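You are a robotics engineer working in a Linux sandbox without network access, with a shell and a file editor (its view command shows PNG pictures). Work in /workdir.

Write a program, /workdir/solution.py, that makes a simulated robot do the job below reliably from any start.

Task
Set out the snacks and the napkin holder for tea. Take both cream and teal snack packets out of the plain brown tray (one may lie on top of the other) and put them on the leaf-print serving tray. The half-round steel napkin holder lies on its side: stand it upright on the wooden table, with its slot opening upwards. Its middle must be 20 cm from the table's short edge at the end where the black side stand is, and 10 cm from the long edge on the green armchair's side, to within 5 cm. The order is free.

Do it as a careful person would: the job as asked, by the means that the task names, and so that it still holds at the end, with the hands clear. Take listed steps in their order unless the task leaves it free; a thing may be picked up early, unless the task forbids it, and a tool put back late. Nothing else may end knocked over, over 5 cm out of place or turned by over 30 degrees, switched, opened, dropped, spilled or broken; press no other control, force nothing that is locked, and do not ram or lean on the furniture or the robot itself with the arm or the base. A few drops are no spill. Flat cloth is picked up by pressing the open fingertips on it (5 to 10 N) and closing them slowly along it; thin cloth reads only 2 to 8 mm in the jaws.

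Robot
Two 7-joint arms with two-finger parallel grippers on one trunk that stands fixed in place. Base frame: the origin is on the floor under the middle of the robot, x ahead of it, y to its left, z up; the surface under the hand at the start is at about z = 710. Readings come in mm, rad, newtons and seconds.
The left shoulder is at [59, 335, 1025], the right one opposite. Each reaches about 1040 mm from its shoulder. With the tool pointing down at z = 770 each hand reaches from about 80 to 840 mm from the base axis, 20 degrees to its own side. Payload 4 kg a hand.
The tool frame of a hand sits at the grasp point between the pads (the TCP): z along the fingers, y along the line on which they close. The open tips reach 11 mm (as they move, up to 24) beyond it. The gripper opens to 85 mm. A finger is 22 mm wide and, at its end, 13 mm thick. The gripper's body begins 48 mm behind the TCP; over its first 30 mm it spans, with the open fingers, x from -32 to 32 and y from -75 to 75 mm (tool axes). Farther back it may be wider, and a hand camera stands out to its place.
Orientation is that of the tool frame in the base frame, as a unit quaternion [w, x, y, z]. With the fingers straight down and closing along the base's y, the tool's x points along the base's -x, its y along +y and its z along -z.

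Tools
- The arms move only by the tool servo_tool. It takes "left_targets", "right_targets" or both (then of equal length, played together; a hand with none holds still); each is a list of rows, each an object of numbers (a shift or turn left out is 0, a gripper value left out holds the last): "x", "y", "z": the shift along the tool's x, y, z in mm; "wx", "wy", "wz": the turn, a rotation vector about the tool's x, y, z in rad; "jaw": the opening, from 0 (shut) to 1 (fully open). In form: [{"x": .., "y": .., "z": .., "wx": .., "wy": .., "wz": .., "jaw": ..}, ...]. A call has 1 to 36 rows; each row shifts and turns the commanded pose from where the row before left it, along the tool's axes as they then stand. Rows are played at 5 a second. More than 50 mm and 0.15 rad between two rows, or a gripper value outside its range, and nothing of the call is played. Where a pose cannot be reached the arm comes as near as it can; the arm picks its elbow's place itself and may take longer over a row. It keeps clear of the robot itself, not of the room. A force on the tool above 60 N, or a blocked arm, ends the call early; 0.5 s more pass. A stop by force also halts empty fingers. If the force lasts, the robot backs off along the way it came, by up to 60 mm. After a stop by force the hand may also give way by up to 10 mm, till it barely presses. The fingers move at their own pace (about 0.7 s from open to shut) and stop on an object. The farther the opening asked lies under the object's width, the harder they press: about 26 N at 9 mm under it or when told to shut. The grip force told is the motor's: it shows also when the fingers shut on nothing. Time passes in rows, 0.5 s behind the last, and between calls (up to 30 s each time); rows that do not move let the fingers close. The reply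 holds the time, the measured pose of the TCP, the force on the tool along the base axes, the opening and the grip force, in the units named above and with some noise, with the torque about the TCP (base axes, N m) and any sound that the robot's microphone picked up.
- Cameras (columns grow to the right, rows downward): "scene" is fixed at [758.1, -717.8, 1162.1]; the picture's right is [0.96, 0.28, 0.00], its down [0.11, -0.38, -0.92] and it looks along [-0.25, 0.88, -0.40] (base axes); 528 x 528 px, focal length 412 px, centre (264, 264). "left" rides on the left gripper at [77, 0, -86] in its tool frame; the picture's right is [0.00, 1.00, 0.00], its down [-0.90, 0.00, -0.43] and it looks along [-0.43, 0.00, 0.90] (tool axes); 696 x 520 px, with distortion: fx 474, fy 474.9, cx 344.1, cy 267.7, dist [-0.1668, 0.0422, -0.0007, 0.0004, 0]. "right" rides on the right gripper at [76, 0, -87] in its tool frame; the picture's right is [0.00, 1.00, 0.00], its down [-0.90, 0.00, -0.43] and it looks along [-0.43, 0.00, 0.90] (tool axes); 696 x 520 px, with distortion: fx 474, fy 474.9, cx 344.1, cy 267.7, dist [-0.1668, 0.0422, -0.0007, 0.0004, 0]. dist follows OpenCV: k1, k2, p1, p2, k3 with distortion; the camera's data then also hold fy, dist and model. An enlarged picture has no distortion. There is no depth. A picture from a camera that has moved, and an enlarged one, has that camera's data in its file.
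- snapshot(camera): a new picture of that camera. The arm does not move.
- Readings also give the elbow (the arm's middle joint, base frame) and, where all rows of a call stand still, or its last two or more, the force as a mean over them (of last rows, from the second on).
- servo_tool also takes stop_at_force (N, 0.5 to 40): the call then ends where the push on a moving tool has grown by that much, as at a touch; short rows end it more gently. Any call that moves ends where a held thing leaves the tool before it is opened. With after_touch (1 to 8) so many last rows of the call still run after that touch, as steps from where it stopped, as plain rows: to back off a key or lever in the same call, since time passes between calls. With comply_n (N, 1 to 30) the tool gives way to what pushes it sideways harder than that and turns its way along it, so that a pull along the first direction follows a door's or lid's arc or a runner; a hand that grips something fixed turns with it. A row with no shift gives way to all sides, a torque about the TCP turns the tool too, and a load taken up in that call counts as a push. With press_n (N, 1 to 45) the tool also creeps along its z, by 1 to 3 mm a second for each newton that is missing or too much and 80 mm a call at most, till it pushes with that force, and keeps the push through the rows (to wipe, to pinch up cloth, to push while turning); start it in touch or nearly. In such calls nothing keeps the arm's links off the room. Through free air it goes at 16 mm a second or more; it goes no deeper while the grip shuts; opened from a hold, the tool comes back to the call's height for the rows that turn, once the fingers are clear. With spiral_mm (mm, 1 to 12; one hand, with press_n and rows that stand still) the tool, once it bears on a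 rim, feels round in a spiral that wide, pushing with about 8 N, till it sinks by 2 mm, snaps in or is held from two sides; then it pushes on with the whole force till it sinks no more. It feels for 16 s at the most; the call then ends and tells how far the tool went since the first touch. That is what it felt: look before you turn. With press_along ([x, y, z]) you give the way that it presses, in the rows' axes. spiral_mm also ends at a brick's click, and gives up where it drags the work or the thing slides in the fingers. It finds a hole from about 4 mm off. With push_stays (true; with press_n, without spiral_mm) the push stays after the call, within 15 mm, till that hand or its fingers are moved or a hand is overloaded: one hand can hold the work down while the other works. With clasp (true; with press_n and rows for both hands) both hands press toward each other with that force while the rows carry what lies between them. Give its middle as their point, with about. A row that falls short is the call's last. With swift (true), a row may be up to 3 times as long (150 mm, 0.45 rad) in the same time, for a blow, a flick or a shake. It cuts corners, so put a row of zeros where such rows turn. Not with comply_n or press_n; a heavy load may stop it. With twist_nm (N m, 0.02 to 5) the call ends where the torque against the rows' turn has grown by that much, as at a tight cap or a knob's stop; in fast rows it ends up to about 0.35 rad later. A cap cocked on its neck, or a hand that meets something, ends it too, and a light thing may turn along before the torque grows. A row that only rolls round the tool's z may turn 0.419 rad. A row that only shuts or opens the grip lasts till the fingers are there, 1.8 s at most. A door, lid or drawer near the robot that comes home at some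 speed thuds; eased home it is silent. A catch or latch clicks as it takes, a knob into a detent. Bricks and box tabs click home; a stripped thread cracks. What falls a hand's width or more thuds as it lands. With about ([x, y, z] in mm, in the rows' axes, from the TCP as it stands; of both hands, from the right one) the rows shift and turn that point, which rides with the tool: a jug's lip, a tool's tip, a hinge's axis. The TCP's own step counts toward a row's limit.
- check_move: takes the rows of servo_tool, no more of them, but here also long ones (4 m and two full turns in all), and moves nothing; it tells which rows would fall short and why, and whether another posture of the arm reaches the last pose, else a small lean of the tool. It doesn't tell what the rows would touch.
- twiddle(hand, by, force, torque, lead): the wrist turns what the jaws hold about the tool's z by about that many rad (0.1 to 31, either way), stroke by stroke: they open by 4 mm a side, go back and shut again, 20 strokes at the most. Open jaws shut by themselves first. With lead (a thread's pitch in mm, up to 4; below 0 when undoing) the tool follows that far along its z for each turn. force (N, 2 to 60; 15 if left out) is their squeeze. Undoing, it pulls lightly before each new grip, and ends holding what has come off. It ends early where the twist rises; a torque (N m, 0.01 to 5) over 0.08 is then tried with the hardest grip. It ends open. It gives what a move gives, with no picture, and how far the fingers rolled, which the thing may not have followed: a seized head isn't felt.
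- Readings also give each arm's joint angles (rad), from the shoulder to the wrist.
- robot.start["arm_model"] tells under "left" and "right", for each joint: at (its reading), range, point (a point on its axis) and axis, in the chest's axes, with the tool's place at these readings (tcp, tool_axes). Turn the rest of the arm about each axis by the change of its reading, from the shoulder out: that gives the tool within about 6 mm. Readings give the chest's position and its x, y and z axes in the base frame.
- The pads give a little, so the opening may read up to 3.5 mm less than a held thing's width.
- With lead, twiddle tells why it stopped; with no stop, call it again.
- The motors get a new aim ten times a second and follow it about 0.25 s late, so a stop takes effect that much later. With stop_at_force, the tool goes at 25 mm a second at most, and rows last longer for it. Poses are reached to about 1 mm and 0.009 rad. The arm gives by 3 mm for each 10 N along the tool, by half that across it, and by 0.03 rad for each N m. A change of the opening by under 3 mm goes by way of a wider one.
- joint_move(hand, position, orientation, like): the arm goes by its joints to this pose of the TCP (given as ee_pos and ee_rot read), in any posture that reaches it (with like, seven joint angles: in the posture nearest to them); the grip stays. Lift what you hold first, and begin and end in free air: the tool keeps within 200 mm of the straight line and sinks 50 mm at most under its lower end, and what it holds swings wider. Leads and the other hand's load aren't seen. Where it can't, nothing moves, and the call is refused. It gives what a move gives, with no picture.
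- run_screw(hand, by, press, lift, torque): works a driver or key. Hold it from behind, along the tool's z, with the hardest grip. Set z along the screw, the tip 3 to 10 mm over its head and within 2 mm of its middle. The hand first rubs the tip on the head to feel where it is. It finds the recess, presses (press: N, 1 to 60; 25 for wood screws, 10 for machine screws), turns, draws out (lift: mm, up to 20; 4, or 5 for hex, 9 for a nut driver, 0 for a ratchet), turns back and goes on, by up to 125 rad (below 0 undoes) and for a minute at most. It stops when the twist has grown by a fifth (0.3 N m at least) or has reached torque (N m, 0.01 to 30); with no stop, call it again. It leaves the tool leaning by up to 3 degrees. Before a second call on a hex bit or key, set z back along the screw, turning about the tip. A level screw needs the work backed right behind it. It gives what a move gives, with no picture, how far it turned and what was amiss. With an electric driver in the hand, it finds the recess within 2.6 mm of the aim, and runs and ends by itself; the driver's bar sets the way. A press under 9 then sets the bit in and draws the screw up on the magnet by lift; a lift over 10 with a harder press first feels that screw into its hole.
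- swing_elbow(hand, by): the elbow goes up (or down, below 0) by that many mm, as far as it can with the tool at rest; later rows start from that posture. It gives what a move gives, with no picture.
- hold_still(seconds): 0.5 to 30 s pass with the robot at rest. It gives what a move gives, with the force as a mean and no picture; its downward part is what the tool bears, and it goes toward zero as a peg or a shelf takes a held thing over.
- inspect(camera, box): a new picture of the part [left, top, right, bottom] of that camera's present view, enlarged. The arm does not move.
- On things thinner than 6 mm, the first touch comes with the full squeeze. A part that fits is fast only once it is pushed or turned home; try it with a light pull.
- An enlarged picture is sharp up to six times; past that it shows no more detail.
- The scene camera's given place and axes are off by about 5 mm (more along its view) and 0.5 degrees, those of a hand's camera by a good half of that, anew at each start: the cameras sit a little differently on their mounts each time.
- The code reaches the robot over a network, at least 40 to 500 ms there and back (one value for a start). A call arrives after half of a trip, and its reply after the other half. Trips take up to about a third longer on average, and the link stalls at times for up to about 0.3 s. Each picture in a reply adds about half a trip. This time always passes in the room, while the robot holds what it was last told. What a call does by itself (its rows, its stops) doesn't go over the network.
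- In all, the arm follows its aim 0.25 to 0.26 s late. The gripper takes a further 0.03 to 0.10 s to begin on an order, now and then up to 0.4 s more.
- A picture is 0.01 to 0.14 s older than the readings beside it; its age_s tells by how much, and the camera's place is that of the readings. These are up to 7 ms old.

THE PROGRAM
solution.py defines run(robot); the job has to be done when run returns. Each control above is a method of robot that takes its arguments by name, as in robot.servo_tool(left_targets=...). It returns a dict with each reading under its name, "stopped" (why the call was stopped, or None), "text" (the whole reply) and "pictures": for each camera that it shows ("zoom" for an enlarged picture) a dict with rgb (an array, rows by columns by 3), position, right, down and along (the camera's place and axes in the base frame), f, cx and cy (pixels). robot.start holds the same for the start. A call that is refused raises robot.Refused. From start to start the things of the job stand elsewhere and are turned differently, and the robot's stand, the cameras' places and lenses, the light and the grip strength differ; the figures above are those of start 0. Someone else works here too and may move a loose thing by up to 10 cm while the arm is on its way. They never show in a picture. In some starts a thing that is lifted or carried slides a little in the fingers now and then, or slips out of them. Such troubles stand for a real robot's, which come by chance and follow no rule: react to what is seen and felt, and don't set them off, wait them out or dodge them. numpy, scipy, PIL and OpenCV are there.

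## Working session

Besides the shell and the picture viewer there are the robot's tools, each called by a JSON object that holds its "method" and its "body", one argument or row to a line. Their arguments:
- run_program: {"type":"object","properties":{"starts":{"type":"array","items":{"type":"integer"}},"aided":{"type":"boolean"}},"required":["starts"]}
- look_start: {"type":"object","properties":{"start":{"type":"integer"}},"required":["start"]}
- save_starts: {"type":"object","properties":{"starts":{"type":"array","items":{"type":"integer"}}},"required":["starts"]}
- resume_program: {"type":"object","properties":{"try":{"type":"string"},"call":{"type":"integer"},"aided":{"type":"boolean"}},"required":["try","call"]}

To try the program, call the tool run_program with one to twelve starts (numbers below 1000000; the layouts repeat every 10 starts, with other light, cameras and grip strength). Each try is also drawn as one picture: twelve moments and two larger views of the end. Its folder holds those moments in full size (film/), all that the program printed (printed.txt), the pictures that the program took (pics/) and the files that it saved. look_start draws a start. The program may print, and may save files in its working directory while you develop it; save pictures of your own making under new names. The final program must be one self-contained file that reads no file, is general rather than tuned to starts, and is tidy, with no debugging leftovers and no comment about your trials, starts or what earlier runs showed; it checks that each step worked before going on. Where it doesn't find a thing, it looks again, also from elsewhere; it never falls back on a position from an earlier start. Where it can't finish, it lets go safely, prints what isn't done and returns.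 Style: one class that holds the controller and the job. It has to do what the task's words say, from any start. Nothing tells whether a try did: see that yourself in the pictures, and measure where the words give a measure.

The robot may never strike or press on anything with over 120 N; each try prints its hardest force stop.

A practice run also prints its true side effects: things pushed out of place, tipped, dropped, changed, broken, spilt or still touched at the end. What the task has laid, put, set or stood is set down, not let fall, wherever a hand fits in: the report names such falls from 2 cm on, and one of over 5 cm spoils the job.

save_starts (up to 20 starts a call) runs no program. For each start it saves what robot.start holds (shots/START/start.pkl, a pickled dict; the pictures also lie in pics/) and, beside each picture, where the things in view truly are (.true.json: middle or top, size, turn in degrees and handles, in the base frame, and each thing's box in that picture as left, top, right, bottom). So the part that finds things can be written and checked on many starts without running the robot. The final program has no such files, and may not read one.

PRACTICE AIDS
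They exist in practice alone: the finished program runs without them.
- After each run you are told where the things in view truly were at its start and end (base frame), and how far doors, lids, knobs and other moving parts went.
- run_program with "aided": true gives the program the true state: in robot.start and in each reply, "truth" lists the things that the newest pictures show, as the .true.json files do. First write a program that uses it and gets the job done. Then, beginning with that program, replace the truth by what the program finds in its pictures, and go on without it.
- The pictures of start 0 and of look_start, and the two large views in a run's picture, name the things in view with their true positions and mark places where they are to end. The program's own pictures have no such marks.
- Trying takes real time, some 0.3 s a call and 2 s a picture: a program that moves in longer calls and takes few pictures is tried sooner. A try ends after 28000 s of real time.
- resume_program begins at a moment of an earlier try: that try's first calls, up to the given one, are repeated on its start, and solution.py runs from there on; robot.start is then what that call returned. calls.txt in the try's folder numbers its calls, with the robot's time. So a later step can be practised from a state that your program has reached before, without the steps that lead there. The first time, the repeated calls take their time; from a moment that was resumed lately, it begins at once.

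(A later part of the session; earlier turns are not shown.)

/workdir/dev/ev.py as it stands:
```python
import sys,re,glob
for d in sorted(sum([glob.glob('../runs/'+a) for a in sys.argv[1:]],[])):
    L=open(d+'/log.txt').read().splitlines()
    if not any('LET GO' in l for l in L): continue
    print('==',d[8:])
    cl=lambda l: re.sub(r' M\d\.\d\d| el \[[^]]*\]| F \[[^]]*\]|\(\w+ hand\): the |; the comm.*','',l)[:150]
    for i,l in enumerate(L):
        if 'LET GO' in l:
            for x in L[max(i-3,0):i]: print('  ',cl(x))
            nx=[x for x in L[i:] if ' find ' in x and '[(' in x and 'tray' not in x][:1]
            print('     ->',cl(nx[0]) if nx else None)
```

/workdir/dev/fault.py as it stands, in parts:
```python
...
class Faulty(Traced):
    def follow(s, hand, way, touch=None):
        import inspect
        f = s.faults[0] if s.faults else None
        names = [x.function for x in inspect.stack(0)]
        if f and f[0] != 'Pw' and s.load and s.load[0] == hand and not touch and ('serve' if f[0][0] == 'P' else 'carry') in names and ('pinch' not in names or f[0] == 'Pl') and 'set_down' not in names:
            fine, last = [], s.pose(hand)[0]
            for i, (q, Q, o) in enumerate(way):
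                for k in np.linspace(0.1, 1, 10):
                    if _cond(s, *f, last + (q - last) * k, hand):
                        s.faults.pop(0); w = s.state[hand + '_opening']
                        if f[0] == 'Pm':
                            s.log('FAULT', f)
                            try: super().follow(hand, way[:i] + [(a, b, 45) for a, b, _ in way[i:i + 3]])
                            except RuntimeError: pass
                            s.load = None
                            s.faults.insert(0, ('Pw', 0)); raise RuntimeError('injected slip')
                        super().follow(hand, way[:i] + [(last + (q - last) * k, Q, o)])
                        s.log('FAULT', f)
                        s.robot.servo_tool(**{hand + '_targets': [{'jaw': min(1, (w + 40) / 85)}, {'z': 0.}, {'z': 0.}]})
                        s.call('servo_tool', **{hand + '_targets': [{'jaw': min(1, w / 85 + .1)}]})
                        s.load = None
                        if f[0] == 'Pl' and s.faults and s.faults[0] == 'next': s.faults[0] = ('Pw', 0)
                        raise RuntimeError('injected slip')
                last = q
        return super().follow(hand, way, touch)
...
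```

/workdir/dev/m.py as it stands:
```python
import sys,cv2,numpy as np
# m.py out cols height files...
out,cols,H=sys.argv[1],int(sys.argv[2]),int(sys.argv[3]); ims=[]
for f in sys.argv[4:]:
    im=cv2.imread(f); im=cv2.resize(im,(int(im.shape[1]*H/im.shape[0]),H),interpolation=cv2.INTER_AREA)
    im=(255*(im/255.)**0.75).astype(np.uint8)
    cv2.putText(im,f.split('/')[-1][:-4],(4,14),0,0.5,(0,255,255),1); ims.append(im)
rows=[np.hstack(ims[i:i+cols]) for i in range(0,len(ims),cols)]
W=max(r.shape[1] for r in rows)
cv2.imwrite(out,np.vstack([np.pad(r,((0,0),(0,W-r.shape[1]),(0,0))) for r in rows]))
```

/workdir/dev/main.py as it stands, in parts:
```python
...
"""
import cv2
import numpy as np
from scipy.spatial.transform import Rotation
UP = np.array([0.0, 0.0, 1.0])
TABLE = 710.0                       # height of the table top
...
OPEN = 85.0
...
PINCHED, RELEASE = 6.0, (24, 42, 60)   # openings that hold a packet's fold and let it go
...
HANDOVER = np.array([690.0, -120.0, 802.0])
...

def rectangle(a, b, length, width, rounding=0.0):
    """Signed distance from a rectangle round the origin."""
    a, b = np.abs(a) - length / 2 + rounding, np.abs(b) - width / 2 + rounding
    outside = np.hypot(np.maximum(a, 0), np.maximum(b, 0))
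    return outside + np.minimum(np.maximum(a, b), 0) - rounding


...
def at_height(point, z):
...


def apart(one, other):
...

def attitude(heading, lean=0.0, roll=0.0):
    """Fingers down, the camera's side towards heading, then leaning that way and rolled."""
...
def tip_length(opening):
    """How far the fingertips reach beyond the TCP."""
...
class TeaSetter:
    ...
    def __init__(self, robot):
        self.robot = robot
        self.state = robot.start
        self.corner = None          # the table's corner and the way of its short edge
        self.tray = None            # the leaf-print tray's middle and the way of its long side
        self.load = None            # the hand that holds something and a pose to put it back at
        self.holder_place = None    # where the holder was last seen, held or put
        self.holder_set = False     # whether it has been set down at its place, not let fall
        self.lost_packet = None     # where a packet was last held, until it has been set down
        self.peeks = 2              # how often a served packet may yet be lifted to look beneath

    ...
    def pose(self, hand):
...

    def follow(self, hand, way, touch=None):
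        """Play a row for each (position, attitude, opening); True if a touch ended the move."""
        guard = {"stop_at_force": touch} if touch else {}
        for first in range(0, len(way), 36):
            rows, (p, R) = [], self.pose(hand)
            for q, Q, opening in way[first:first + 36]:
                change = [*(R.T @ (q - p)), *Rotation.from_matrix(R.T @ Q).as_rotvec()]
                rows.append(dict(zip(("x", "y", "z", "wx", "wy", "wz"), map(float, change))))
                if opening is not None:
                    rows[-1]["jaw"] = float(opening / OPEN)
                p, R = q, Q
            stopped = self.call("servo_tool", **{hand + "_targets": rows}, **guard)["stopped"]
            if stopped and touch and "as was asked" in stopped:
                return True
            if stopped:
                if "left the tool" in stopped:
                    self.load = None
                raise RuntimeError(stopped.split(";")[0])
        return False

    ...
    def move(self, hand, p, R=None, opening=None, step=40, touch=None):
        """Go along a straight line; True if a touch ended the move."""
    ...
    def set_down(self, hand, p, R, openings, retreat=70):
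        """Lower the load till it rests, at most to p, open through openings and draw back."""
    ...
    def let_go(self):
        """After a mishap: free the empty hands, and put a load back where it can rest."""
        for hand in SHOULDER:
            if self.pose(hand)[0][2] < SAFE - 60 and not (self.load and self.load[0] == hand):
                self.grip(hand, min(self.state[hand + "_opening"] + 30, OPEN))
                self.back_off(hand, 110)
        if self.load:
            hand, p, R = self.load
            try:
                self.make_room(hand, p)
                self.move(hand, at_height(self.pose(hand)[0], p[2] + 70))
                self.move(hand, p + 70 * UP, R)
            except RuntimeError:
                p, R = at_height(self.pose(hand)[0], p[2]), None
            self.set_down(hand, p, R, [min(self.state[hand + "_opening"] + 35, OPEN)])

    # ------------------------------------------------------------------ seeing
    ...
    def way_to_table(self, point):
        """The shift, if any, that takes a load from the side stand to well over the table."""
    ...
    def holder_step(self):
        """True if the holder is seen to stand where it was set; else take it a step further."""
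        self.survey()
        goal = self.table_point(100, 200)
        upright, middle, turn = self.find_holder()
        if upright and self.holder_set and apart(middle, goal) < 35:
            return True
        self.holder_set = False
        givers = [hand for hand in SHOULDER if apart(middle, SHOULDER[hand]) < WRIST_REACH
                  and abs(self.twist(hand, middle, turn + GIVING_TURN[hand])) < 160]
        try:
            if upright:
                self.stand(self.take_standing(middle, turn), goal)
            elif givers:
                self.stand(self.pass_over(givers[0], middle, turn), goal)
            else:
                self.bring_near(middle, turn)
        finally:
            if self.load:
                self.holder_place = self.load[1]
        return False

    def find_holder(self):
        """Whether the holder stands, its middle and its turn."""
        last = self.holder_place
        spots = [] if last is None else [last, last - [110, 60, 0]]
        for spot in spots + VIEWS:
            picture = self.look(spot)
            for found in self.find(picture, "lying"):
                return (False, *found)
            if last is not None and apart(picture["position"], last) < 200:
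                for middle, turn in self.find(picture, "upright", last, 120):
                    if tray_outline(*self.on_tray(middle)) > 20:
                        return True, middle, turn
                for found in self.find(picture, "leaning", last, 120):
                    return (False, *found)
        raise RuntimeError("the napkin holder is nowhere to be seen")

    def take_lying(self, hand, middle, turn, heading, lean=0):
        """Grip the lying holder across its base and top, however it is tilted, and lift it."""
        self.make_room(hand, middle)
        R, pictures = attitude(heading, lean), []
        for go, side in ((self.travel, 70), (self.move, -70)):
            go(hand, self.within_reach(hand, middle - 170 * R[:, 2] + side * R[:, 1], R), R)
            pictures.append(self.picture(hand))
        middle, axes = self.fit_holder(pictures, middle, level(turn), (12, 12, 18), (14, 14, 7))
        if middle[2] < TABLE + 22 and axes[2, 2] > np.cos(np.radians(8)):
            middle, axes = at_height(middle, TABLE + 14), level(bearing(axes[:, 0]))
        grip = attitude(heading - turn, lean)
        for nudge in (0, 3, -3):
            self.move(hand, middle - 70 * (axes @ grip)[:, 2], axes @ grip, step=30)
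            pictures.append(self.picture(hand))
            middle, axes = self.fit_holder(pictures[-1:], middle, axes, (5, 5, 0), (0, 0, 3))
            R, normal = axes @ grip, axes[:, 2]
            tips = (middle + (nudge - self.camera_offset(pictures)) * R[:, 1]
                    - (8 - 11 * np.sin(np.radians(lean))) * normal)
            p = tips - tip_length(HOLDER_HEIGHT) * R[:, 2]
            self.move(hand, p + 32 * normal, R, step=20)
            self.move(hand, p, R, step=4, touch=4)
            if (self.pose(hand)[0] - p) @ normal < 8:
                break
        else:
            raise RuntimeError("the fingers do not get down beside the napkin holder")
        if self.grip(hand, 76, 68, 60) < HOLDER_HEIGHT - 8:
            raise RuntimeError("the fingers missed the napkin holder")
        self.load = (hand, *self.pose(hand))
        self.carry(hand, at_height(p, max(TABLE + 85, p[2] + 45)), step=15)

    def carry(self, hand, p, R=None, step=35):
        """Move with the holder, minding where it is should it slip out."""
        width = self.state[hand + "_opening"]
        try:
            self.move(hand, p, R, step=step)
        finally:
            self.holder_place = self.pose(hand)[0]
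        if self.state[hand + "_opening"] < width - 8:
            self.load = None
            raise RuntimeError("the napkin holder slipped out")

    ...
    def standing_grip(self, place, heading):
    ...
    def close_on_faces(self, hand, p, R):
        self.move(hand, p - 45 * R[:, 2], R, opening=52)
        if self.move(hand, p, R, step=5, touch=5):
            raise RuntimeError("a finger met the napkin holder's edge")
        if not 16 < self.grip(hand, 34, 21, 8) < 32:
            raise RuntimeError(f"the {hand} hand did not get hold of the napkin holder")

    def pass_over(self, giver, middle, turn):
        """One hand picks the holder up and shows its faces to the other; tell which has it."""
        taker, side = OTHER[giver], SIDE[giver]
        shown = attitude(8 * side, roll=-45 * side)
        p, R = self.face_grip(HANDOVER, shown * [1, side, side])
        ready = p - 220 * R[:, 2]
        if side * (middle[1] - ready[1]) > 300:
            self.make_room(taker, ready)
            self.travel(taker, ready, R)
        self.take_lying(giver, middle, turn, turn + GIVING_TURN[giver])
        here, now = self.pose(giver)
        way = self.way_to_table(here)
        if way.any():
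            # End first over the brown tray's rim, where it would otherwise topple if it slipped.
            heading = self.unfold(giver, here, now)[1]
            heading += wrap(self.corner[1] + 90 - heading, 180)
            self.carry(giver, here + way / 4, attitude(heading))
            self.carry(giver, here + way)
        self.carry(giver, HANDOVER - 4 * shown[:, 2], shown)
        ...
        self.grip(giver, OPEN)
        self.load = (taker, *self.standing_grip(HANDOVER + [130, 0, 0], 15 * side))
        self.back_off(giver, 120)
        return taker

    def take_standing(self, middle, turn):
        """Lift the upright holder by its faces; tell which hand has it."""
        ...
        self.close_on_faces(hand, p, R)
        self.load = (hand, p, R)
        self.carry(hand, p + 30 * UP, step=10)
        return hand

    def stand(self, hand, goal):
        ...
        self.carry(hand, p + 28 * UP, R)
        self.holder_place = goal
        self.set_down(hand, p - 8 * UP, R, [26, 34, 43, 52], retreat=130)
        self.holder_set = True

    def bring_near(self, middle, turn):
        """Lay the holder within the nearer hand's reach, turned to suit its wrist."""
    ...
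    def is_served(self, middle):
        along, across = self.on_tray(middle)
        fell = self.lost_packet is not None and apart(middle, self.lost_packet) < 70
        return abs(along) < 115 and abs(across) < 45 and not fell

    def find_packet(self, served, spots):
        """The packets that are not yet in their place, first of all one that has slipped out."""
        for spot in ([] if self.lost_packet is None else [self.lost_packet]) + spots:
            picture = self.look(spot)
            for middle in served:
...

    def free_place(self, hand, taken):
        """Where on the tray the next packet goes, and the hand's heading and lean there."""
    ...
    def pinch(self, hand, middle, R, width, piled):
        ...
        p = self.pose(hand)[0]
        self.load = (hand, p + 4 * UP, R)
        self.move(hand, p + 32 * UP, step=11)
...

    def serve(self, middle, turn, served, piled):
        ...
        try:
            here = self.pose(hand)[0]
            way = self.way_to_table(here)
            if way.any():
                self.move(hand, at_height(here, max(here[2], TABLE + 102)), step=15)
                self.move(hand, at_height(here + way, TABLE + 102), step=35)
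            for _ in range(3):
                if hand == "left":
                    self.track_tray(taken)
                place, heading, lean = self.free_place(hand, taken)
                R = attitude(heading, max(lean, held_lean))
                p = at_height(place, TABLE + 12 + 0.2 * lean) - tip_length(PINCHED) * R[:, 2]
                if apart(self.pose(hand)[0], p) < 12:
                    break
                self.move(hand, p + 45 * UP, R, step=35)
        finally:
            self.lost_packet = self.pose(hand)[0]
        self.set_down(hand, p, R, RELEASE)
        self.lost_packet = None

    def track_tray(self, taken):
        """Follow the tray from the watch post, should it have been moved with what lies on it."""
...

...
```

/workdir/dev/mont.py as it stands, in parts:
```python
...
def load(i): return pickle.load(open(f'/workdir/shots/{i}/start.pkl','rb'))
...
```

{"method": "run_program", "body": {
  "starts": [2012,2013,2014,2015,2016,2017,2018,2019,2020,2021,2022,2023]
}}

```text
start 2012: the program ran to its end; ended at 279 s after 111 calls; force stops 0; side effects: none; picture: runs/024_start2012/film.png
truly, at the start (base frame, mm): snack packet middle [611.0, 228.0, 742.0], turned 89.0 degrees; serving tray top [380.0, -209.0, 713.0], turned 82.0 degrees; snack packet middle [611.0, 227.0, 723.0], turned 90.0 degrees; napkin holder middle [571.0, 354.0, 725.0], turned 39.0 degrees; leaf-print serving tray middle [380.0, -209.0, 718.0], turned 82.0 degrees; brown tray middle [672.0, 281.0, 731.0], turned -90.0 degrees; tea cup middle [726.0, 283.0, 743.0], turned 10.0 degrees; tea cup middle [770.0, 328.0, 743.0], turned -92.0 degrees; tea cup middle [774.0, 255.0, 743.0], turned 80.0 degrees
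truly, at the end (base frame, mm): snack packet middle [370.0, -269.0, 725.0]; serving tray top [380.0, -209.0, 713.0], turned 82.0 degrees; snack packet middle [374.0, -142.0, 724.0]; napkin holder middle [837.0, -97.0, 748.0], turned -163.0 degrees; tea cup middle [726.0, 283.0, 743.0], turned 10.0 degrees; brown tray middle [672.0, 280.0, 731.0], turned -90.0 degrees; tea cup middle [774.0, 255.0, 743.0], turned 80.0 degrees; tea cup middle [770.0, 328.0, 743.0], turned -92.0 degrees; tea cup middle [815.0, 301.0, 743.0], turned 87.0 degrees
Trying again: stopped in row 1 (left hand): the held thing left the tool
Done: both packets are on the tray and the napkin holder stands at its place.

start 2013: the program ran to its end; ended at 236 s after 102 calls; force stops 0; side effects: none; picture: runs/024_start2013/film.png
truly, at the start (base frame, mm): snack packet middle [661.0, 178.0, 742.0], turned 89.0 degrees; serving tray top [544.0, -134.0, 713.0], turned -177.0 degrees; snack packet middle [661.0, 177.0, 723.0], turned 90.0 degrees; napkin holder middle [621.0, 304.0, 725.0], turned 39.0 degrees; brown tray middle [722.0, 230.0, 731.0], turned -90.0 degrees; tea cup middle [776.0, 232.0, 743.0], turned 10.0 degrees; tea cup middle [820.0, 277.0, 743.0], turned -92.0 degrees; tea cup middle [824.0, 205.0, 743.0], turned 80.0 degrees; leaf-print serving tray middle [544.0, -134.0, 718.0], turned -177.0 degrees; tea cup middle [866.0, 251.0, 743.0], turned 87.0 degrees
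truly, at the end (base frame, mm): snack packet middle [482.0, -129.0, 727.0]; serving tray top [544.0, -134.0, 713.0], turned -177.0 degrees; snack packet middle [614.0, -120.0, 725.0]; napkin holder middle [885.0, -147.0, 748.0], turned -167.0 degrees; brown tray middle [722.0, 230.0, 731.0], turned -90.0 degrees; tea cup middle [776.0, 232.0, 743.0], turned 10.0 degrees; tea cup middle [820.0, 277.0, 743.0], turned -92.0 degrees; tea cup middle [824.0, 205.0, 743.0], turned 80.0 degrees; leaf-print serving tray middle [544.0, -134.0, 718.0], turned -177.0 degrees; tea cup middle [866.0, 251.0, 743.0], turned 87.0 degrees
Trying again: the napkin holder is no longer where it was seen
Done: both packets are on the tray and the napkin holder stands at its place.

start 2014: the program ran to its end; ended at 292 s after 112 calls; force stops 0; side effects: none; picture: runs/024_start2014/film.png
truly, at the start (base frame, mm): snack packet middle [661.0, 178.0, 742.0], turned 89.0 degrees; serving tray top [399.0, -288.0, 713.0], turned -75.0 degrees; snack packet middle [661.0, 177.0, 723.0], turned 90.0 degrees; napkin holder middle [621.0, 304.0, 725.0], turned 39.0 degrees; table top [751.0, -720.0, 710.0], turned -90.0 degrees; brown tray middle [722.0, 230.0, 731.0], turned -90.0 degrees; leaf-print serving tray middle [399.0, -288.0, 718.0], turned -75.0 degrees; tea cup middle [776.0, 232.0, 743.0], turned 10.0 degrees; tea cup middle [824.0, 205.0, 743.0], turned 80.0 degrees; tea cup middle [820.0, 277.0, 743.0], turned -92.0 degrees; tea cup middle [866.0, 251.0, 743.0], turned 87.0 degrees
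truly, at the end (base frame, mm): snack packet middle [404.0, -348.0, 726.0]; serving tray top [399.0, -288.0, 713.0], turned -75.0 degrees; snack packet middle [380.0, -217.0, 724.0]; napkin holder middle [885.0, -152.0, 748.0], turned 12.0 degrees; brown tray middle [722.0, 230.0, 731.0], turned -90.0 degrees; tea cup middle [776.0, 232.0, 743.0], turned 10.0 degrees; tea cup middle [820.0, 277.0, 743.0], turned -92.0 degrees; tea cup middle [824.0, 205.0, 743.0], turned 80.0 degrees; tea cup middle [866.0, 251.0, 743.0], turned 87.0 degrees
Trying again: stopped in row 17 (left hand): the held thing left the tool
Trying again: stopped in row 26 (right hand): the held thing left the tool
Done: both packets are on the tray and the napkin holder stands at its place.

start 2015: the program ran to its end; ended at 296 s after 106 calls; force stops 0; side effects: none; picture: runs/024_start2015/film.png
truly, at the start (base frame, mm): snack packet middle [611.0, 178.0, 742.0], turned 89.0 degrees; serving tray top [315.0, -451.0, 713.0], turned -90.0 degrees; snack packet middle [611.0, 177.0, 723.0], turned 90.0 degrees; napkin holder middle [571.0, 304.0, 725.0], turned 39.0 degrees; brown tray middle [672.0, 230.0, 731.0], turned -90.0 degrees; tea cup middle [726.0, 232.0, 743.0], turned 10.0 degrees; tea cup middle [774.0, 205.0, 743.0], turned 80.0 degrees; tea cup middle [770.0, 277.0, 743.0], turned -92.0 degrees; tea cup middle [816.0, 251.0, 743.0], turned 87.0 degrees; leaf-print serving tray middle [315.0, -451.0, 718.0], turned -90.0 degrees
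truly, at the end (base frame, mm): snack packet middle [307.0, -516.0, 725.0]; serving tray top [315.0, -451.0, 713.0], turned -90.0 degrees; snack packet middle [311.0, -385.0, 724.0]; napkin holder middle [837.0, -152.0, 748.0], turned -167.0 degrees; tea cup middle [726.0, 232.0, 743.0], turned 10.0 degrees; brown tray middle [672.0, 230.0, 731.0], turned -90.0 degrees; tea cup middle [770.0, 277.0, 743.0], turned -92.0 degrees; tea cup middle [774.0, 205.0, 743.0], turned 80.0 degrees; tea cup middle [816.0, 251.0, 743.0], turned 87.0 degrees
Trying again: the napkin holder is no longer where it was seen
Done: both packets are on the tray and the napkin holder stands at its place.

start 2016: the program ran to its end; ended at 258 s after 102 calls; force stops 0; side effects: none; picture: runs/024_start2016/film.png
truly, at the start (base frame, mm): snack packet middle [661.0, 228.0, 742.0], turned 89.0 degrees; serving tray top [366.0, -337.0, 713.0], turned -96.0 degrees; snack packet middle [661.0, 227.0, 723.0], turned 90.0 degrees; napkin holder middle [621.0, 354.0, 725.0], turned 39.0 degrees; brown tray middle [722.0, 281.0, 731.0], turned -90.0 degrees; tea cup middle [776.0, 283.0, 743.0], turned 10.0 degrees; leaf-print serving tray middle [366.0, -337.0, 718.0], turned -96.0 degrees; tea cup middle [824.0, 255.0, 743.0], turned 80.0 degrees; tea cup middle [820.0, 328.0, 743.0], turned -92.0 degrees; tea cup middle [865.0, 301.0, 743.0], turned 87.0 degrees; placemat middle [708.0, -475.0, 710.0]
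truly, at the end (base frame, mm): snack packet middle [369.0, -400.0, 725.0]; serving tray top [366.0, -337.0, 713.0], turned -96.0 degrees; snack packet middle [376.0, -252.0, 724.0]; napkin holder middle [885.0, -99.0, 748.0], turned -164.0 degrees; brown tray middle [722.0, 280.0, 731.0], turned -90.0 degrees; tea cup middle [776.0, 283.0, 743.0], turned 10.0 degrees; tea cup middle [824.0, 255.0, 743.0], turned 80.0 degrees; tea cup middle [820.0, 328.0, 743.0], turned -92.0 degrees
Trying again: the napkin holder is no longer where it was seen
Done: both packets are on the tray and the napkin holder stands at its place.

start 2017: the program ran to its end; ended at 211 s after 92 calls; force stops 0; side effects: none; picture: runs/024_start2017/film.png
truly, at the start (base frame, mm): snack packet middle [661.0, 178.0, 742.0], turned 89.0 degrees; serving tray top [437.0, -159.0, 713.0], turned 89.0 degrees; snack packet middle [661.0, 177.0, 723.0], turned 90.0 degrees; napkin holder middle [621.0, 304.0, 725.0], turned 39.0 degrees; leaf-print serving tray middle [437.0, -159.0, 718.0], turned 89.0 degrees; brown tray middle [722.0, 230.0, 731.0], turned -90.0 degrees; tea cup middle [776.0, 232.0, 743.0], turned 10.0 degrees; tea cup middle [824.0, 205.0, 743.0], turned 80.0 degrees; tea cup middle [820.0, 277.0, 743.0], turned -92.0 degrees
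truly, at the end (base frame, mm): snack packet middle [453.0, -223.0, 727.0]; serving tray top [437.0, -159.0, 713.0], turned 89.0 degrees; snack packet middle [437.0, -87.0, 725.0]; napkin holder middle [880.0, -154.0, 748.0], turned -168.0 degrees; brown tray middle [722.0, 230.0, 731.0], turned -90.0 degrees; tea cup middle [776.0, 232.0, 743.0], turned 10.0 degrees; tea cup middle [820.0, 277.0, 743.0], turned -92.0 degrees; tea cup middle [824.0, 205.0, 743.0], turned 80.0 degrees; tea cup middle [866.0, 251.0, 743.0], turned 87.0 degrees
Done: both packets are on the tray and the napkin holder stands at its place.

start 2018: the program ran to its end; ended at 217 s after 92 calls; force stops 0; side effects: none; picture: runs/024_start2018/film.png
truly, at the start (base frame, mm): snack packet middle [611.0, 228.0, 742.0], turned 89.0 degrees; serving tray top [390.0, -161.0, 713.0], turned 88.0 degrees; snack packet middle [611.0, 227.0, 723.0], turned 90.0 degrees; napkin holder middle [571.0, 354.0, 725.0], turned 39.0 degrees; leaf-print serving tray middle [390.0, -161.0, 718.0], turned 88.0 degrees; brown tray middle [672.0, 280.0, 731.0], turned -90.0 degrees; tea cup middle [726.0, 282.0, 743.0], turned 10.0 degrees; tea cup middle [774.0, 255.0, 743.0], turned 80.0 degrees; tea cup middle [770.0, 327.0, 743.0], turned -92.0 degrees; tea cup middle [816.0, 301.0, 743.0], turned 87.0 degrees
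truly, at the end (base frame, mm): snack packet middle [381.0, -219.0, 726.0]; serving tray top [390.0, -161.0, 713.0], turned 88.0 degrees; snack packet middle [384.0, -83.0, 725.0]; napkin holder middle [843.0, -97.0, 748.0], turned -163.0 degrees; tea cup middle [726.0, 282.0, 743.0], turned 10.0 degrees; brown tray middle [672.0, 280.0, 731.0], turned -90.0 degrees; tea cup middle [774.0, 255.0, 743.0], turned 80.0 degrees; tea cup middle [770.0, 327.0, 743.0], turned -92.0 degrees; tea cup middle [816.0, 301.0, 743.0], turned 87.0 degrees
Done: both packets are on the tray and the napkin holder stands at its place.

start 2019: the program ran to its end; ended at 222 s after 92 calls; force stops 0; side effects: none; picture: runs/024_start2019/film.png
truly, at the start (base frame, mm): snack packet middle [611.0, 228.0, 742.0], turned 89.0 degrees; serving tray top [342.0, -347.0, 713.0], turned -78.0 degrees; snack packet middle [611.0, 227.0, 723.0], turned 90.0 degrees; napkin holder middle [571.0, 354.0, 725.0], turned 39.0 degrees; brown tray middle [672.0, 280.0, 731.0], turned -90.0 degrees; tea cup middle [726.0, 282.0, 743.0], turned 10.0 degrees; tea cup middle [774.0, 255.0, 743.0], turned 80.0 degrees; tea cup middle [770.0, 327.0, 743.0], turned -92.0 degrees; leaf-print serving tray middle [342.0, -347.0, 718.0], turned -78.0 degrees; tea cup middle [816.0, 301.0, 743.0], turned 87.0 degrees
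truly, at the end (base frame, mm): snack packet middle [355.0, -403.0, 726.0]; serving tray top [342.0, -347.0, 713.0], turned -78.0 degrees; snack packet middle [322.0, -279.0, 726.0]; napkin holder middle [833.0, -100.0, 748.0], turned -163.0 degrees; tea cup middle [726.0, 282.0, 743.0], turned 10.0 degrees; brown tray middle [672.0, 280.0, 731.0], turned -90.0 degrees; tea cup middle [774.0, 255.0, 743.0], turned 80.0 degrees; tea cup middle [770.0, 327.0, 743.0], turned -92.0 degrees; tea cup middle [816.0, 301.0, 743.0], turned 87.0 degrees
Done: both packets are on the tray and the napkin holder stands at its place.

start 2020: the program ran to its end; ended at 223 s after 92 calls; force stops 0; side effects: none; picture: runs/024_start2020/film.png
truly, at the start (base frame, mm): snack packet middle [661.0, 178.0, 742.0], turned 89.0 degrees; serving tray top [436.0, -147.0, 713.0], turned -179.0 degrees; snack packet middle [661.0, 177.0, 723.0], turned 90.0 degrees; napkin holder middle [621.0, 304.0, 725.0], turned 39.0 degrees; leaf-print serving tray middle [436.0, -147.0, 718.0], turned -179.0 degrees; brown tray middle [722.0, 230.0, 731.0], turned -90.0 degrees; tea cup middle [776.0, 232.0, 743.0], turned 10.0 degrees
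truly, at the end (base frame, mm): snack packet middle [380.0, -148.0, 726.0]; serving tray top [436.0, -147.0, 713.0], turned -179.0 degrees; snack packet middle [503.0, -145.0, 725.0]; napkin holder middle [881.0, -151.0, 748.0], turned -167.0 degrees; brown tray middle [722.0, 230.0, 731.0], turned -90.0 degrees; tea cup middle [776.0, 232.0, 743.0], turned 10.0 degrees; tea cup middle [820.0, 277.0, 743.0], turned -92.0 degrees; tea cup middle [824.0, 205.0, 743.0], turned 80.0 degrees; tea cup middle [866.0, 251.0, 743.0], turned 87.0 degrees
Done: both packets are on the tray and the napkin holder stands at its place.

start 2021: the program ran to its end; ended at 258 s after 92 calls; force stops 0; side effects: none; picture: runs/024_start2021/film.png
truly, at the start (base frame, mm): snack packet middle [611.0, 178.0, 742.0], turned 89.0 degrees; serving tray top [326.0, -312.0, 713.0], turned -80.0 degrees; snack packet middle [611.0, 177.0, 723.0], turned 90.0 degrees; napkin holder middle [571.0, 304.0, 725.0], turned 39.0 degrees; leaf-print serving tray middle [326.0, -312.0, 718.0], turned -80.0 degrees; brown tray middle [672.0, 230.0, 731.0], turned -90.0 degrees; tea cup middle [726.0, 232.0, 743.0], turned 10.0 degrees; tea cup middle [770.0, 277.0, 743.0], turned -92.0 degrees; tea cup middle [774.0, 205.0, 743.0], turned 80.0 degrees
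truly, at the end (base frame, mm): snack packet middle [347.0, -365.0, 727.0]; serving tray top [326.0, -312.0, 713.0], turned -80.0 degrees; snack packet middle [305.0, -240.0, 727.0]; napkin holder middle [834.0, -150.0, 748.0], turned -167.0 degrees; tea cup middle [726.0, 232.0, 743.0], turned 10.0 degrees; brown tray middle [672.0, 230.0, 731.0], turned -90.0 degrees; tea cup middle [770.0, 277.0, 743.0], turned -92.0 degrees; tea cup middle [774.0, 205.0, 743.0], turned 80.0 degrees; tea cup middle [816.0, 251.0, 743.0], turned 87.0 degrees
Done: both packets are on the tray and the napkin holder stands at its place.

start 2022: the program ran to its end; ended at 337 s after 135 calls; force stops 0; side effects: none; picture: runs/024_start2022/film.png
truly, at the start (base frame, mm): snack packet middle [611.0, 228.0, 742.0], turned 89.0 degrees; serving tray top [380.0, -209.0, 713.0], turned 82.0 degrees; snack packet middle [611.0, 227.0, 723.0], turned 90.0 degrees; napkin holder middle [571.0, 354.0, 725.0], turned 39.0 degrees; leaf-print serving tray middle [380.0, -209.0, 718.0], turned 82.0 degrees; brown tray middle [672.0, 280.0, 731.0], turned -90.0 degrees; tea cup middle [726.0, 282.0, 743.0], turned 10.0 degrees; tea cup middle [770.0, 327.0, 743.0], turned -92.0 degrees; tea cup middle [774.0, 255.0, 743.0], turned 80.0 degrees; tea cup middle [816.0, 301.0, 743.0], turned 87.0 degrees
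truly, at the end (base frame, mm): snack packet middle [378.0, -270.0, 726.0]; serving tray top [380.0, -209.0, 713.0], turned 82.0 degrees; snack packet middle [396.0, -146.0, 725.0]; napkin holder middle [829.0, -110.0, 748.0], turned -30.0 degrees; tea cup middle [726.0, 282.0, 743.0], turned 10.0 degrees; brown tray middle [672.0, 280.0, 731.0], turned -90.0 degrees; tea cup middle [774.0, 255.0, 743.0], turned 80.0 degrees; tea cup middle [770.0, 327.0, 743.0], turned -92.0 degrees; tea cup middle [816.0, 301.0, 743.0], turned 87.0 degrees
Trying again: stopped in row 6 (left hand): the held thing left the tool
Trying again: a finger met the napkin holder's edge
Done: both packets are on the tray and the napkin holder stands at its place.

start 2023: the program ran to its end; ended at 212 s after 92 calls; force stops 0; side effects: none; picture: runs/024_start2023/film.png
truly, at the start (base frame, mm): snack packet middle [661.0, 178.0, 742.0], turned 89.0 degrees; serving tray top [544.0, -134.0, 713.0], turned -177.0 degrees; snack packet middle [661.0, 177.0, 723.0], turned 90.0 degrees; napkin holder middle [621.0, 304.0, 725.0], turned 39.0 degrees; leaf-print serving tray middle [544.0, -134.0, 718.0], turned -177.0 degrees; brown tray middle [722.0, 230.0, 731.0], turned -90.0 degrees; tea cup middle [776.0, 232.0, 743.0], turned 10.0 degrees; tea cup middle [824.0, 205.0, 743.0], turned 80.0 degrees; tea cup middle [820.0, 277.0, 743.0], turned -92.0 degrees
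truly, at the end (base frame, mm): snack packet middle [484.0, -134.0, 725.0]; serving tray top [544.0, -134.0, 713.0], turned -177.0 degrees; snack packet middle [617.0, -129.0, 724.0]; napkin holder middle [887.0, -148.0, 748.0], turned -167.0 degrees; brown tray middle [722.0, 230.0, 731.0], turned -90.0 degrees; tea cup middle [776.0, 232.0, 743.0], turned 10.0 degrees; tea cup middle [820.0, 277.0, 743.0], turned -92.0 degrees; tea cup middle [824.0, 205.0, 743.0], turned 80.0 degrees; leaf-print serving tray middle [544.0, -134.0, 718.0], turned -177.0 degrees; tea cup middle [866.0, 251.0, 743.0], turned 87.0 degrees
Done: both packets are on the tray and the napkin holder stands at its place.
```

```bash
cd /workdir/dev; python ev.py '024_*' | grep -v "take_lying<pass\|^$" | cut -c1-130
```

```text
== 024_start2012
    116.1    weight -0.19 0.11
    116.1 l still [0.0, 0.0, 0.3] [612. 230. 778.] o 5.2 g 0.1 
    116.9 l move<set_down<pinch [612. 230. 778.] o 5.2 g 0.3 1 held thing left the tool
     ->  124.8    find 13 packet [0.8, 0.82, 0.16] [([378.0, -267.0, 735.0], 348.0)]
== 024_start2013
    149.5    fit [18, 19] 1.13 [619.3, 302.2, 727.5] [-141.0, 0.8, 3.4] from [624.0, 306.0, 735.0] -142
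    153.0    fit [20] FAILED 0.32
     ->  164.4    find 21 lying [1.28, 1.24] [([665.0, 258.0, 735.0], 224.0)]
== 024_start2014
    185.1 l move<carry<pass_over [621. 222. 794.] o 75.8 g 20.9 
    187.6 l move<carry<pass_over [620. -23. 796.] o 75.8 g 21.6 
    191.8 l move<carry<pass_over [ 686. -111.  805.] o 60.1 g 0.1 17 held thing left the tool
     ->  204.3    find 21 lying [1.27, 1.29] [([646.0, -140.0, 735.0], 335.0)]
    229.7 r move<carry<take_lying [ 649. -138.  794.] o 75.8 g 21.5 
    236.3 r move<carry<pass_over [ 689. -123.  805.] o 60.4 g 0.0 26 held thing left the tool
     ->  243.6    find 25 upright [1.0, 0.92] [([682.0, -103.0, 718.0], 10.0)]
== 024_start2015
    193.8    fit [21] FAILED 0.39
     ->  206.8    find 22 lying [1.21, 1.24] [([607.0, 260.0, 735.0], 227.0)]
== 024_start2016
    159.7    fit [18, 19] 1.03 [622.3, 352.7, 729.9] [-140.9, 1.3, 1.7] from [618.0, 355.0, 735.0] -141
    163.4    fit [20] FAILED 0.35
     ->  175.7    find 21 lying [1.24, 1.21] [([648.0, 296.0, 735.0], 198.0)]
== 024_start2022
    175.8 l move<carry<take_lying [576. 355. 796.] o 60.8 g 0.1 6 held thing left the tool
     ->  187.3    find 21 lying [1.26, 1.26] [([563.0, 359.0, 735.0], 218.0)]
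    221.3 l move<carry<pass_over [ 691. -119.  803.] o 75.3 g 22.1 
    223.4 r move<close_on_faces<pass_over [ 612. -153.  820.] o 52.2 g 0.1 
    226.3 r move<close_on_faces<pass_over [ 642. -126.  804.] o 52.2 g 0.3 11 force on the tool changed by as mu
     ->  254.4    find 27 lying [1.34, 1.38] [([651.0, -83.0, 735.0], 341.0)]
```

```bash
cd /workdir/runs; awk '$1>200 && $1<300' 024_start2022/log.txt | sed -e 's/ el \[[^]]*\]//' | cut -c1-170; cd ../dev; python m.py v.png 4 330 ../runs/024_start2022/film/*.png 2>&1 | tail -1; ls ../runs/024_start2022/film
```

```text
 203.6 l move<take_lying<pass_over [566. 363. 794.] F [-0.3, 0.2, -1.3] M0.02 o 85.2 g 0.0 
 203.6    fit [24] 0.87 [567.9, 361.9, 724.0] [-141.2, 0.0, 0.0] from [567.0, 361.0, 724.0] -141
 203.6    offset 1.25
 206.1 l move<take_lying<pass_over [568. 361. 760.] F [-0.4, 0.4, 0.3] M0.03 o 85.2 g 0.2 
 208.6 l move<take_lying<pass_over [568. 360. 731.] F [0.9, -0.6, 0.0] M0.02 o 85.2 g 0.1 
 210.1 l grip<take_lying<pass_over [568. 360. 732.] F [0.0, -0.2, 2.8] M0.18 o 75.6 g 24.5 
 212.1 l move<carry<take_lying [570. 362. 796.] F [0.4, -0.3, -1.1] M0.04 o 75.6 g 23.7 
 214.6 l move<carry<pass_over [567. 278. 795.] F [-0.4, 0.1, -0.9] M0.02 o 75.6 g 23.9 
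 217.1 l move<carry<pass_over [564.  27. 796.] F [-0.2, -0.1, -0.6] M0.05 o 75.3 g 22.3 
 221.3 l move<carry<pass_over [ 691. -119.  803.] F [0.6, 0.2, -1.0] M0.04 o 75.3 g 22.1 
 223.4 r move<close_on_faces<pass_over [ 612. -153.  820.] F [0.5, 0.2, -0.1] M0.02 o 52.2 g 0.1 
 226.3 r move<close_on_faces<pass_over [ 642. -126.  804.] F [-0.4, 0.0, 0.1] M0.04 o 52.2 g 0.3 11 (right hand): the force on the tool changed by as mu
 226.3 LET GO
 227.7 r grip<let_go<let_go [ 642. -126.  804.] F [-0.5, -0.4, 0.5] M0.01 o 82.2 g 0.0 
 229.8 r move<back_off<let_go [ 573. -191.  858.] F [0.4, 0.4, 0.4] M0.02 o 82.2 g 0.1 
 231.0 l move<let_go<let_go [ 692. -118.  802.] F [-0.2, 0.3, -0.8] M0.03 o 75.3 g 21.9 
 233.6 l move<let_go<let_go [650.  50. 802.] F [1.0, 0.4, 0.5] M0.06 o 60.6 g 0.0 10 (left hand): the held thing left the tool; the comma
 238.0 l move<set_down<let_go [649.  49. 742.] F [0.0, -0.8, 1.0] M0.05 o 60.6 g 0.1 18 (left hand): the force on the tool changed by as muc
 239.3 l grip<set_down<let_go [649.  49. 741.] F [-0.1, 0.9, 0.1] M0.01 o 85.2 g 0.0 
 241.1 l move<back_off<set_down [645.  84. 804.] F [0.7, 0.1, 0.1] M0.01 o 85.2 g 0.1 
 242.4 l move<travel<look [646.  84. 879.] F [-0.3, 0.2, -0.5] M0.03 o 85.2 g 0.1 
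 246.1 l travel<look<find_holder<holder_step [ 536.  358. 1090.] F [-0.2, -0.1, 0.4] M0.02 o 85.2 g 0.0 
 246.1    find 25 lying [0.73] []
 246.1    find 25 upright [0.72] []
 246.1    find 25 leaning [0.68] []
 250.0 l travel<look<find_holder<holder_step [ 425.  302. 1089.] F [-0.2, -0.3, 0.5] M0.05 o 85.2 g 0.0 
 250.0    find 26 lying [0.6] []
 250.0    find 26 upright [0.53] []
 250.0    find 26 leaning [0.58] []
 254.4 l travel<look<find_holder<holder_step [ 588.  255. 1089.] F [-0.1, -0.1, 0.1] M0.03 o 85.2 g 0.1 
 254.4    find 27 lying [1.34, 1.38] [([651.0, -83.0, 735.0], 341.0)]
 257.5 r move<travel<take_lying [ 572. -191.  880.] F [-0.5, 0.4, 0.0] M0.05 o 82.2 g 0.1 
 266.2 r travel<take_lying<pass_over<holder_step [674. -17. 905.] F [0.5, 0.4, -0.2] M0.03 o 82.2 g 0.1 
 268.4 r move<take_lying<pass_over [ 628. -149.  907.] F [-0.3, -0.5, -0.5] M0.05 o 82.2 g 0.2 
 268.4    fit [28, 29] 1.19 [658.7, -85.9, 713.3] [-19.3, -0.9, 3.6] from [651.0, -83.0, 735.0] -19
 272.1 r move<take_lying<pass_over [660. -87. 792.] F [0.3, 0.5, -0.8] M0.03 o 82.2 g 0.0 
 272.1    fit [30] 0.79 [648.6, -84.9, 724.0] [-18.8, 0.0, 0.0] from [659.0, -86.0, 724.0] -19
 272.1    offset 0.375
 274.6 r move<take_lying<pass_over [647. -84. 764.] F [0.0, 0.9, 0.1] M0.03 o 82.2 g 0.1 
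 277.4 r move<take_lying<pass_over [649. -85. 730.] F [0.3, -0.1, -0.8] M0.04 o 82.2 g 0.1 
 279.1 r grip<take_lying<pass_over [649. -85. 730.] F [-0.3, 0.2, 2.3] M0.10 o 75.6 g 25.2 
 281.1 r move<carry<take_lying [648. -84. 795.] F [-0.9, 0.2, -0.9] M0.01 o 75.6 g 25.0 
 287.2 r move<carry<pass_over [ 691. -124.  804.] F [0.3, -0.5, -1.2] M0.01 o 75.6 g 25.0 
 293.3 l travel<pass_over<holder_step<persist [504.  15. 910.] F [-0.1, -0.2, 1.0] M0.03 o 85.2 g 0.1 
 295.3 l move<close_on_faces<pass_over [616. -90. 824.] F [0.3, -0.1, 0.5] M0.04 o 52.5 g 0.1 
 298.0 l move<close_on_faces<pass_over [ 640. -115.  798.] F [-0.1, -0.6, 0.1] M0.05 o 52.5 g 0.1 
00_0s.png
01_27s.png
02_47s.png
03_68s.png
04_91s.png
05_112s.png
06_144s.png
07_171s.png
08_209s.png
09_246s.png
10_298s.png
11_337s.png
```

```bash
cd /workdir/dev; cp main.py main_v3.py; python - <<'E'
s=open('main.py').read()
def rep(a,b,n=1):
    global s
    assert s.count(a)==n,(a,s.count(a))
    s=s.replace(a,b)
rep('''import cv2
import numpy''','''from collections import namedtuple

import cv2
import numpy''')
rep('''

def rectangle(''','''
Load = namedtuple("Load", "thing hand position attitude")   # with a pose to put it back at


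def rectangle(''')
rep('''        self.load = None            # the hand that holds something and a pose to put it back at
        self.holder_place = None    # where the holder was last seen, held or put
        self.holder_set = False     # whether it has been set down at its place, not let fall
        self.lost_packet = None     # where a packet was last held, until it has been set down
''','''        self.load = None            # what a hand holds
        self.last_held = {}         # where the holder, and a packet not yet served, were last held
        self.holder_set = False     # whether the holder has been set down at its place
''')
rep('''            if stopped and touch and "as was asked" in stopped:
''','''            if self.holds(hand):
                self.last_held[self.load.thing] = self.pose(hand)[0]
            if stopped and touch and "as was asked" in stopped:
''')
rep('''    def follow(self, hand''','''    def holds(self, hand):
        return self.load is not None and self.load.hand == hand

    def follow(self, hand''')
rep('''and not (self.load and self.load[0] == hand):''','''and not self.holds(hand):''')
rep('''            hand, p, R = self.load
''','''            _, hand, p, R = self.load
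''')
rep('''            self.set_down(hand, p, R, [min(self.state[hand + "_opening"] + 35, OPEN)])
''','''            if self.load:
                self.set_down(hand, p, R, [min(self.state[hand + "_opening"] + 35, OPEN)])
''')
rep('''        try:
            if upright:
                self.stand(self.take_standing(middle, turn), goal)
            elif givers:
                self.stand(self.pass_over(givers[0], middle, turn), goal)
            else:
                self.bring_near(middle, turn)
        finally:
            if self.load:
                self.holder_place = self.load[1]
''','''        if upright:
            self.stand(self.take_standing(middle, turn), goal)
        elif givers:
            self.stand(self.pass_over(givers[0], middle, turn), goal)
        else:
            self.bring_near(middle, turn)
''')
rep('last = self.holder_place','last = self.last_held.get("holder")')
rep('self.load = (hand, *self.pose(hand))','self.load = Load("holder", hand, *self.pose(hand))')
rep('''        """Move with the holder, minding where it is should it slip out."""
        width = self.state[hand + "_opening"]
        try:
            self.move(hand, p, R, step=step)
        finally:
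            self.holder_place = self.pose(hand)[0]
''','''        """Move with the holder and check that it is still between the fingers."""
        width = self.state[hand + "_opening"]
        self.move(hand, p, R, step=step)
''')
rep('''        if self.move(hand, p, R, step=5, touch=5):
''','''        self.move(hand, p, R, step=5, touch=5)
        if np.linalg.norm(self.pose(hand)[0] - p) > 12:
''')
rep('''        self.load = (taker, *self.standing_grip(HANDOVER + [130, 0, 0], 15 * side))''',
    '''        self.load = Load("holder", taker, *self.standing_grip(HANDOVER + [130, 0, 0], 15 * side))''')
rep('''        self.load = (hand, p, R)
''','''        self.load = Load("holder", hand, p, R)
''')
rep('''        self.holder_place = goal
''','')
rep('''        fell = self.lost_packet is not None and apart(middle, self.lost_packet) < 70
''','''        fell = "packet" in self.last_held and apart(middle, self.last_held["packet"]) < 70
''')
rep('''        for spot in ([] if self.lost_packet is None else [self.lost_packet]) + spots:
''','''        if "packet" in self.last_held:
            spots = [self.last_held["packet"]] + spots
        for spot in spots:
''')
rep('self.load = (hand, p + 4 * UP, R)','self.load = Load("packet", hand, p + 4 * UP, R)')
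a=s.index('        try:\n            here = self.pose(hand)[0]\n'); b=s.index('    def track_tray')
s=s[:a]+'''        here = self.pose(hand)[0]
        way = self.way_to_table(here)
        if way.any():
            self.move(hand, at_height(here, max(here[2], TABLE + 102)), step=15)
            self.move(hand, at_height(here + way, TABLE + 102), step=35)
        for _ in range(3):
            if hand == "left":
                self.track_tray(taken)
            place, heading, lean = self.free_place(hand, taken)
            R = attitude(heading, max(lean, held_lean))
            p = at_height(place, TABLE + 12 + 0.2 * lean) - tip_length(PINCHED) * R[:, 2]
            if apart(self.pose(hand)[0], p) < 12:
                break
            self.move(hand, p + 45 * UP, R, step=35)
        self.set_down(hand, p, R, RELEASE)
        del self.last_held["packet"]

'''+s[b:]
open('main.py','w').write(s)
s=open('fault.py').read()
rep('s.load[0] == hand','s.load.hand == hand')
open('fault.py','w').write(s)
E
grep -n "holder_place\|lost_packet\|self.load\b" main.py; sed -n '/def follow/,/return False/p;/def set_down/,/# ---/p' main.py
```

```text
123:        self.load = None            # what a hand holds
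145:        return self.load is not None and self.load.hand == hand
160:                self.last_held[self.load.thing] = self.pose(hand)[0]
165:                    self.load = None
286:        self.load = None
295:        if self.load:
296:            _, hand, p, R = self.load
303:            if self.load:
579:        self.load = Load("holder", hand, *self.pose(hand))
587:            self.load = None
632:        self.load = Load("holder", taker, *self.standing_grip(HANDOVER + [130, 0, 0], 15 * side))
645:        self.load = Load("holder", hand, p, R)
766:        self.load = Load("packet", hand, p + 4 * UP, R)
    def follow(self, hand, way, touch=None):
        """Play a row for each (position, attitude, opening); True if a touch ended the move."""
        guard = {"stop_at_force": touch} if touch else {}
        for first in range(0, len(way), 36):
            rows, (p, R) = [], self.pose(hand)
            for q, Q, opening in way[first:first + 36]:
                change = [*(R.T @ (q - p)), *Rotation.from_matrix(R.T @ Q).as_rotvec()]
                rows.append(dict(zip(("x", "y", "z", "wx", "wy", "wz"), map(float, change))))
                if opening is not None:
                    rows[-1]["jaw"] = float(opening / OPEN)
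                p, R = q, Q
            stopped = self.call("servo_tool", **{hand + "_targets": rows}, **guard)["stopped"]
            if self.holds(hand):
                self.last_held[self.load.thing] = self.pose(hand)[0]
            if stopped and touch and "as was asked" in stopped:
                return True
            if stopped:
                if "left the tool" in stopped:
                    self.load = None
                raise RuntimeError(stopped.split(";")[0])
        return False
    def set_down(self, hand, p, R, openings, retreat=70):
        """Lower the load till it rests, at most to p, open through openings and draw back."""
        self.move(hand, p, R, step=4, touch=5)
        self.grip(hand, *openings)
        self.load = None
        self.back_off(hand, retreat)

    def let_go(self):
        """After a mishap: free the empty hands, and put a load back where it can rest."""
        for hand in SHOULDER:
            if self.pose(hand)[0][2] < SAFE - 60 and not self.holds(hand):
                self.grip(hand, min(self.state[hand + "_opening"] + 30, OPEN))
                self.back_off(hand, 110)
        if self.load:
            _, hand, p, R = self.load
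            try:
                self.make_room(hand, p)
                self.move(hand, at_height(self.pose(hand)[0], p[2] + 70))
                self.move(hand, p + 70 * UP, R)
            except RuntimeError:
                p, R = at_height(self.pose(hand)[0], p[2]), None
            if self.load:
                self.set_down(hand, p, R, [min(self.state[hand + "_opening"] + 35, OPEN)])

    # ------------------------------------------------------------------ seeing
```

```bash
cd /workdir/runs; for k in lying leaning upright; do echo $k miss: $(grep -h " find [0-9]* $k" 01[89]*/log.txt 02*/log.txt | grep '\[\]$' | sed 's/.*'$k' \[\([0-9.]*\).*/\1/' | sort -rn | head -14); echo $k hit: $(grep -h " find [0-9]* $k" 01[89]*/log.txt 02*/log.txt | grep -v '\[\]$' | sed 's/.*'$k' \[\([0-9.]*\), \([0-9.]*\).*/\1:\2/' | sort -n | head -14); done; grep -h " find [0-9]* packet" 02*/log.txt | grep '\[\]$' | sed 's/.*packet \[\([0-9.]*\).*/\1/' | sort -rn | head -14 | xargs;  grep -h " find [0-9]* tray" 02*/log.txt | grep -v '\[\]$' | sed 's/.*tray \[\([0-9.]*\), \([0-9.]*\).*/\1:\2/' | sort -n | head -8 | xargs;  grep -h " find [0-9]* corner" 02*/log.txt | sed 's/.*corner \[\([0-9.]*\), \([0-9.]*\).*/\1:\2/' | sort -n | head -8 | xargs
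```

```text
lying miss: 0.84 0.83 0.83 0.82 0.82 0.82 0.82 0.81 0.81 0.81 0.81 0.81 0.8 0.8
lying hit: 0.87:0.83 0.87:0.87 0.88:0.82 0.88:0.83 0.88:0.87 0.88:0.88 0.89:0.83 0.89:0.83 0.89:0.83 0.89:0.91 0.89:0.99 0.9:0.82 0.9:0.82 0.9:1.0
leaning miss: 0.68 0.65 0.58 0.57
leaning hit:
upright miss: 0.77 0.77 0.77 0.77 0.77 0.76 0.76 0.72 0.72 0.7 0.7 0.7 0.7 0.7
upright hit: 0.83:0.89 0.86:0.84 0.86:1.01 0.87:1.02 0.87:1.03 0.88:1.02 0.88:1.02 0.88:1.02 0.88:1.03 0.89:0.94 0.9:0.9 0.91:0.96 0.94:0.96 0.94:0.97
0.36 0.35 0.35 0.35 0.34 0.34 0.34 0.34 0.34 0.33 0.33 0.33 0.33 0.32
0.76:0.87 0.76:0.89 0.76:0.97 0.77:0.9 0.77:0.92 0.77:0.93 0.78:0.95 0.79:0.86
1.37:1.45 1.44:1.52 1.44:1.55 1.44:1.55 1.46:1.57 1.47:1.58 1.47:1.59 1.49:1.58
```

```bash
cd /workdir/runs; grep " find [0-9]* lying \[0\.\(7[5-9]\|8\|9\]\|9,\)" 01[89]*/log.txt 02*/log.txt | sed 's/log.txt: *[0-9.]* *find//' | cut -c1-90 | awk '{k=$1; c[k]++; if (c[k]<=3) print}' | head -40
```

```text
018_start121/ 8 lying [0.88, 0.88, 0.37] [([535.0, 199.0, 735.0], 257.0)]
018_start121/ 9 lying [0.9, 0.82] [([533.0, 195.0, 735.0], 259.0)]
018_start121/ 11 lying [0.87, 0.87, 0.38] [([533.0, 200.0, 735.0], 258.0)]
018_start122/ 9 lying [0.87, 0.83] [([566.0, 182.0, 735.0], 287.0)]
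018_start122/ 11 lying [0.88, 0.83] [([566.0, 182.0, 735.0], 287.0)]
018_start122/ 13 lying [0.89, 0.83] [([568.0, 184.0, 735.0], 283.0)]
018_start123/ 8 lying [0.9, 0.82] [([621.0, 76.0, 735.0], 295.0)]
018_start127/ 13 lying [0.8] []
018_start129/ 8 lying [0.75] []
018_start133/ 9 lying [0.8] []
018_start133/ 10 lying [0.9, 1.0] [([549.0, -124.0, 735.0], 2.0)]
018_start133/ 11 lying [0.82] []
023_start1008/ 21 lying [0.77] []
023_start1008/ 22 lying [0.83] []
023_start1008/ 23 lying [0.89, 0.91] [([566.0, 179.0, 735.0], 262.0)]
023_start1009/ 21 lying [0.76] []
023_start1009/ 24 lying [0.76] []
```

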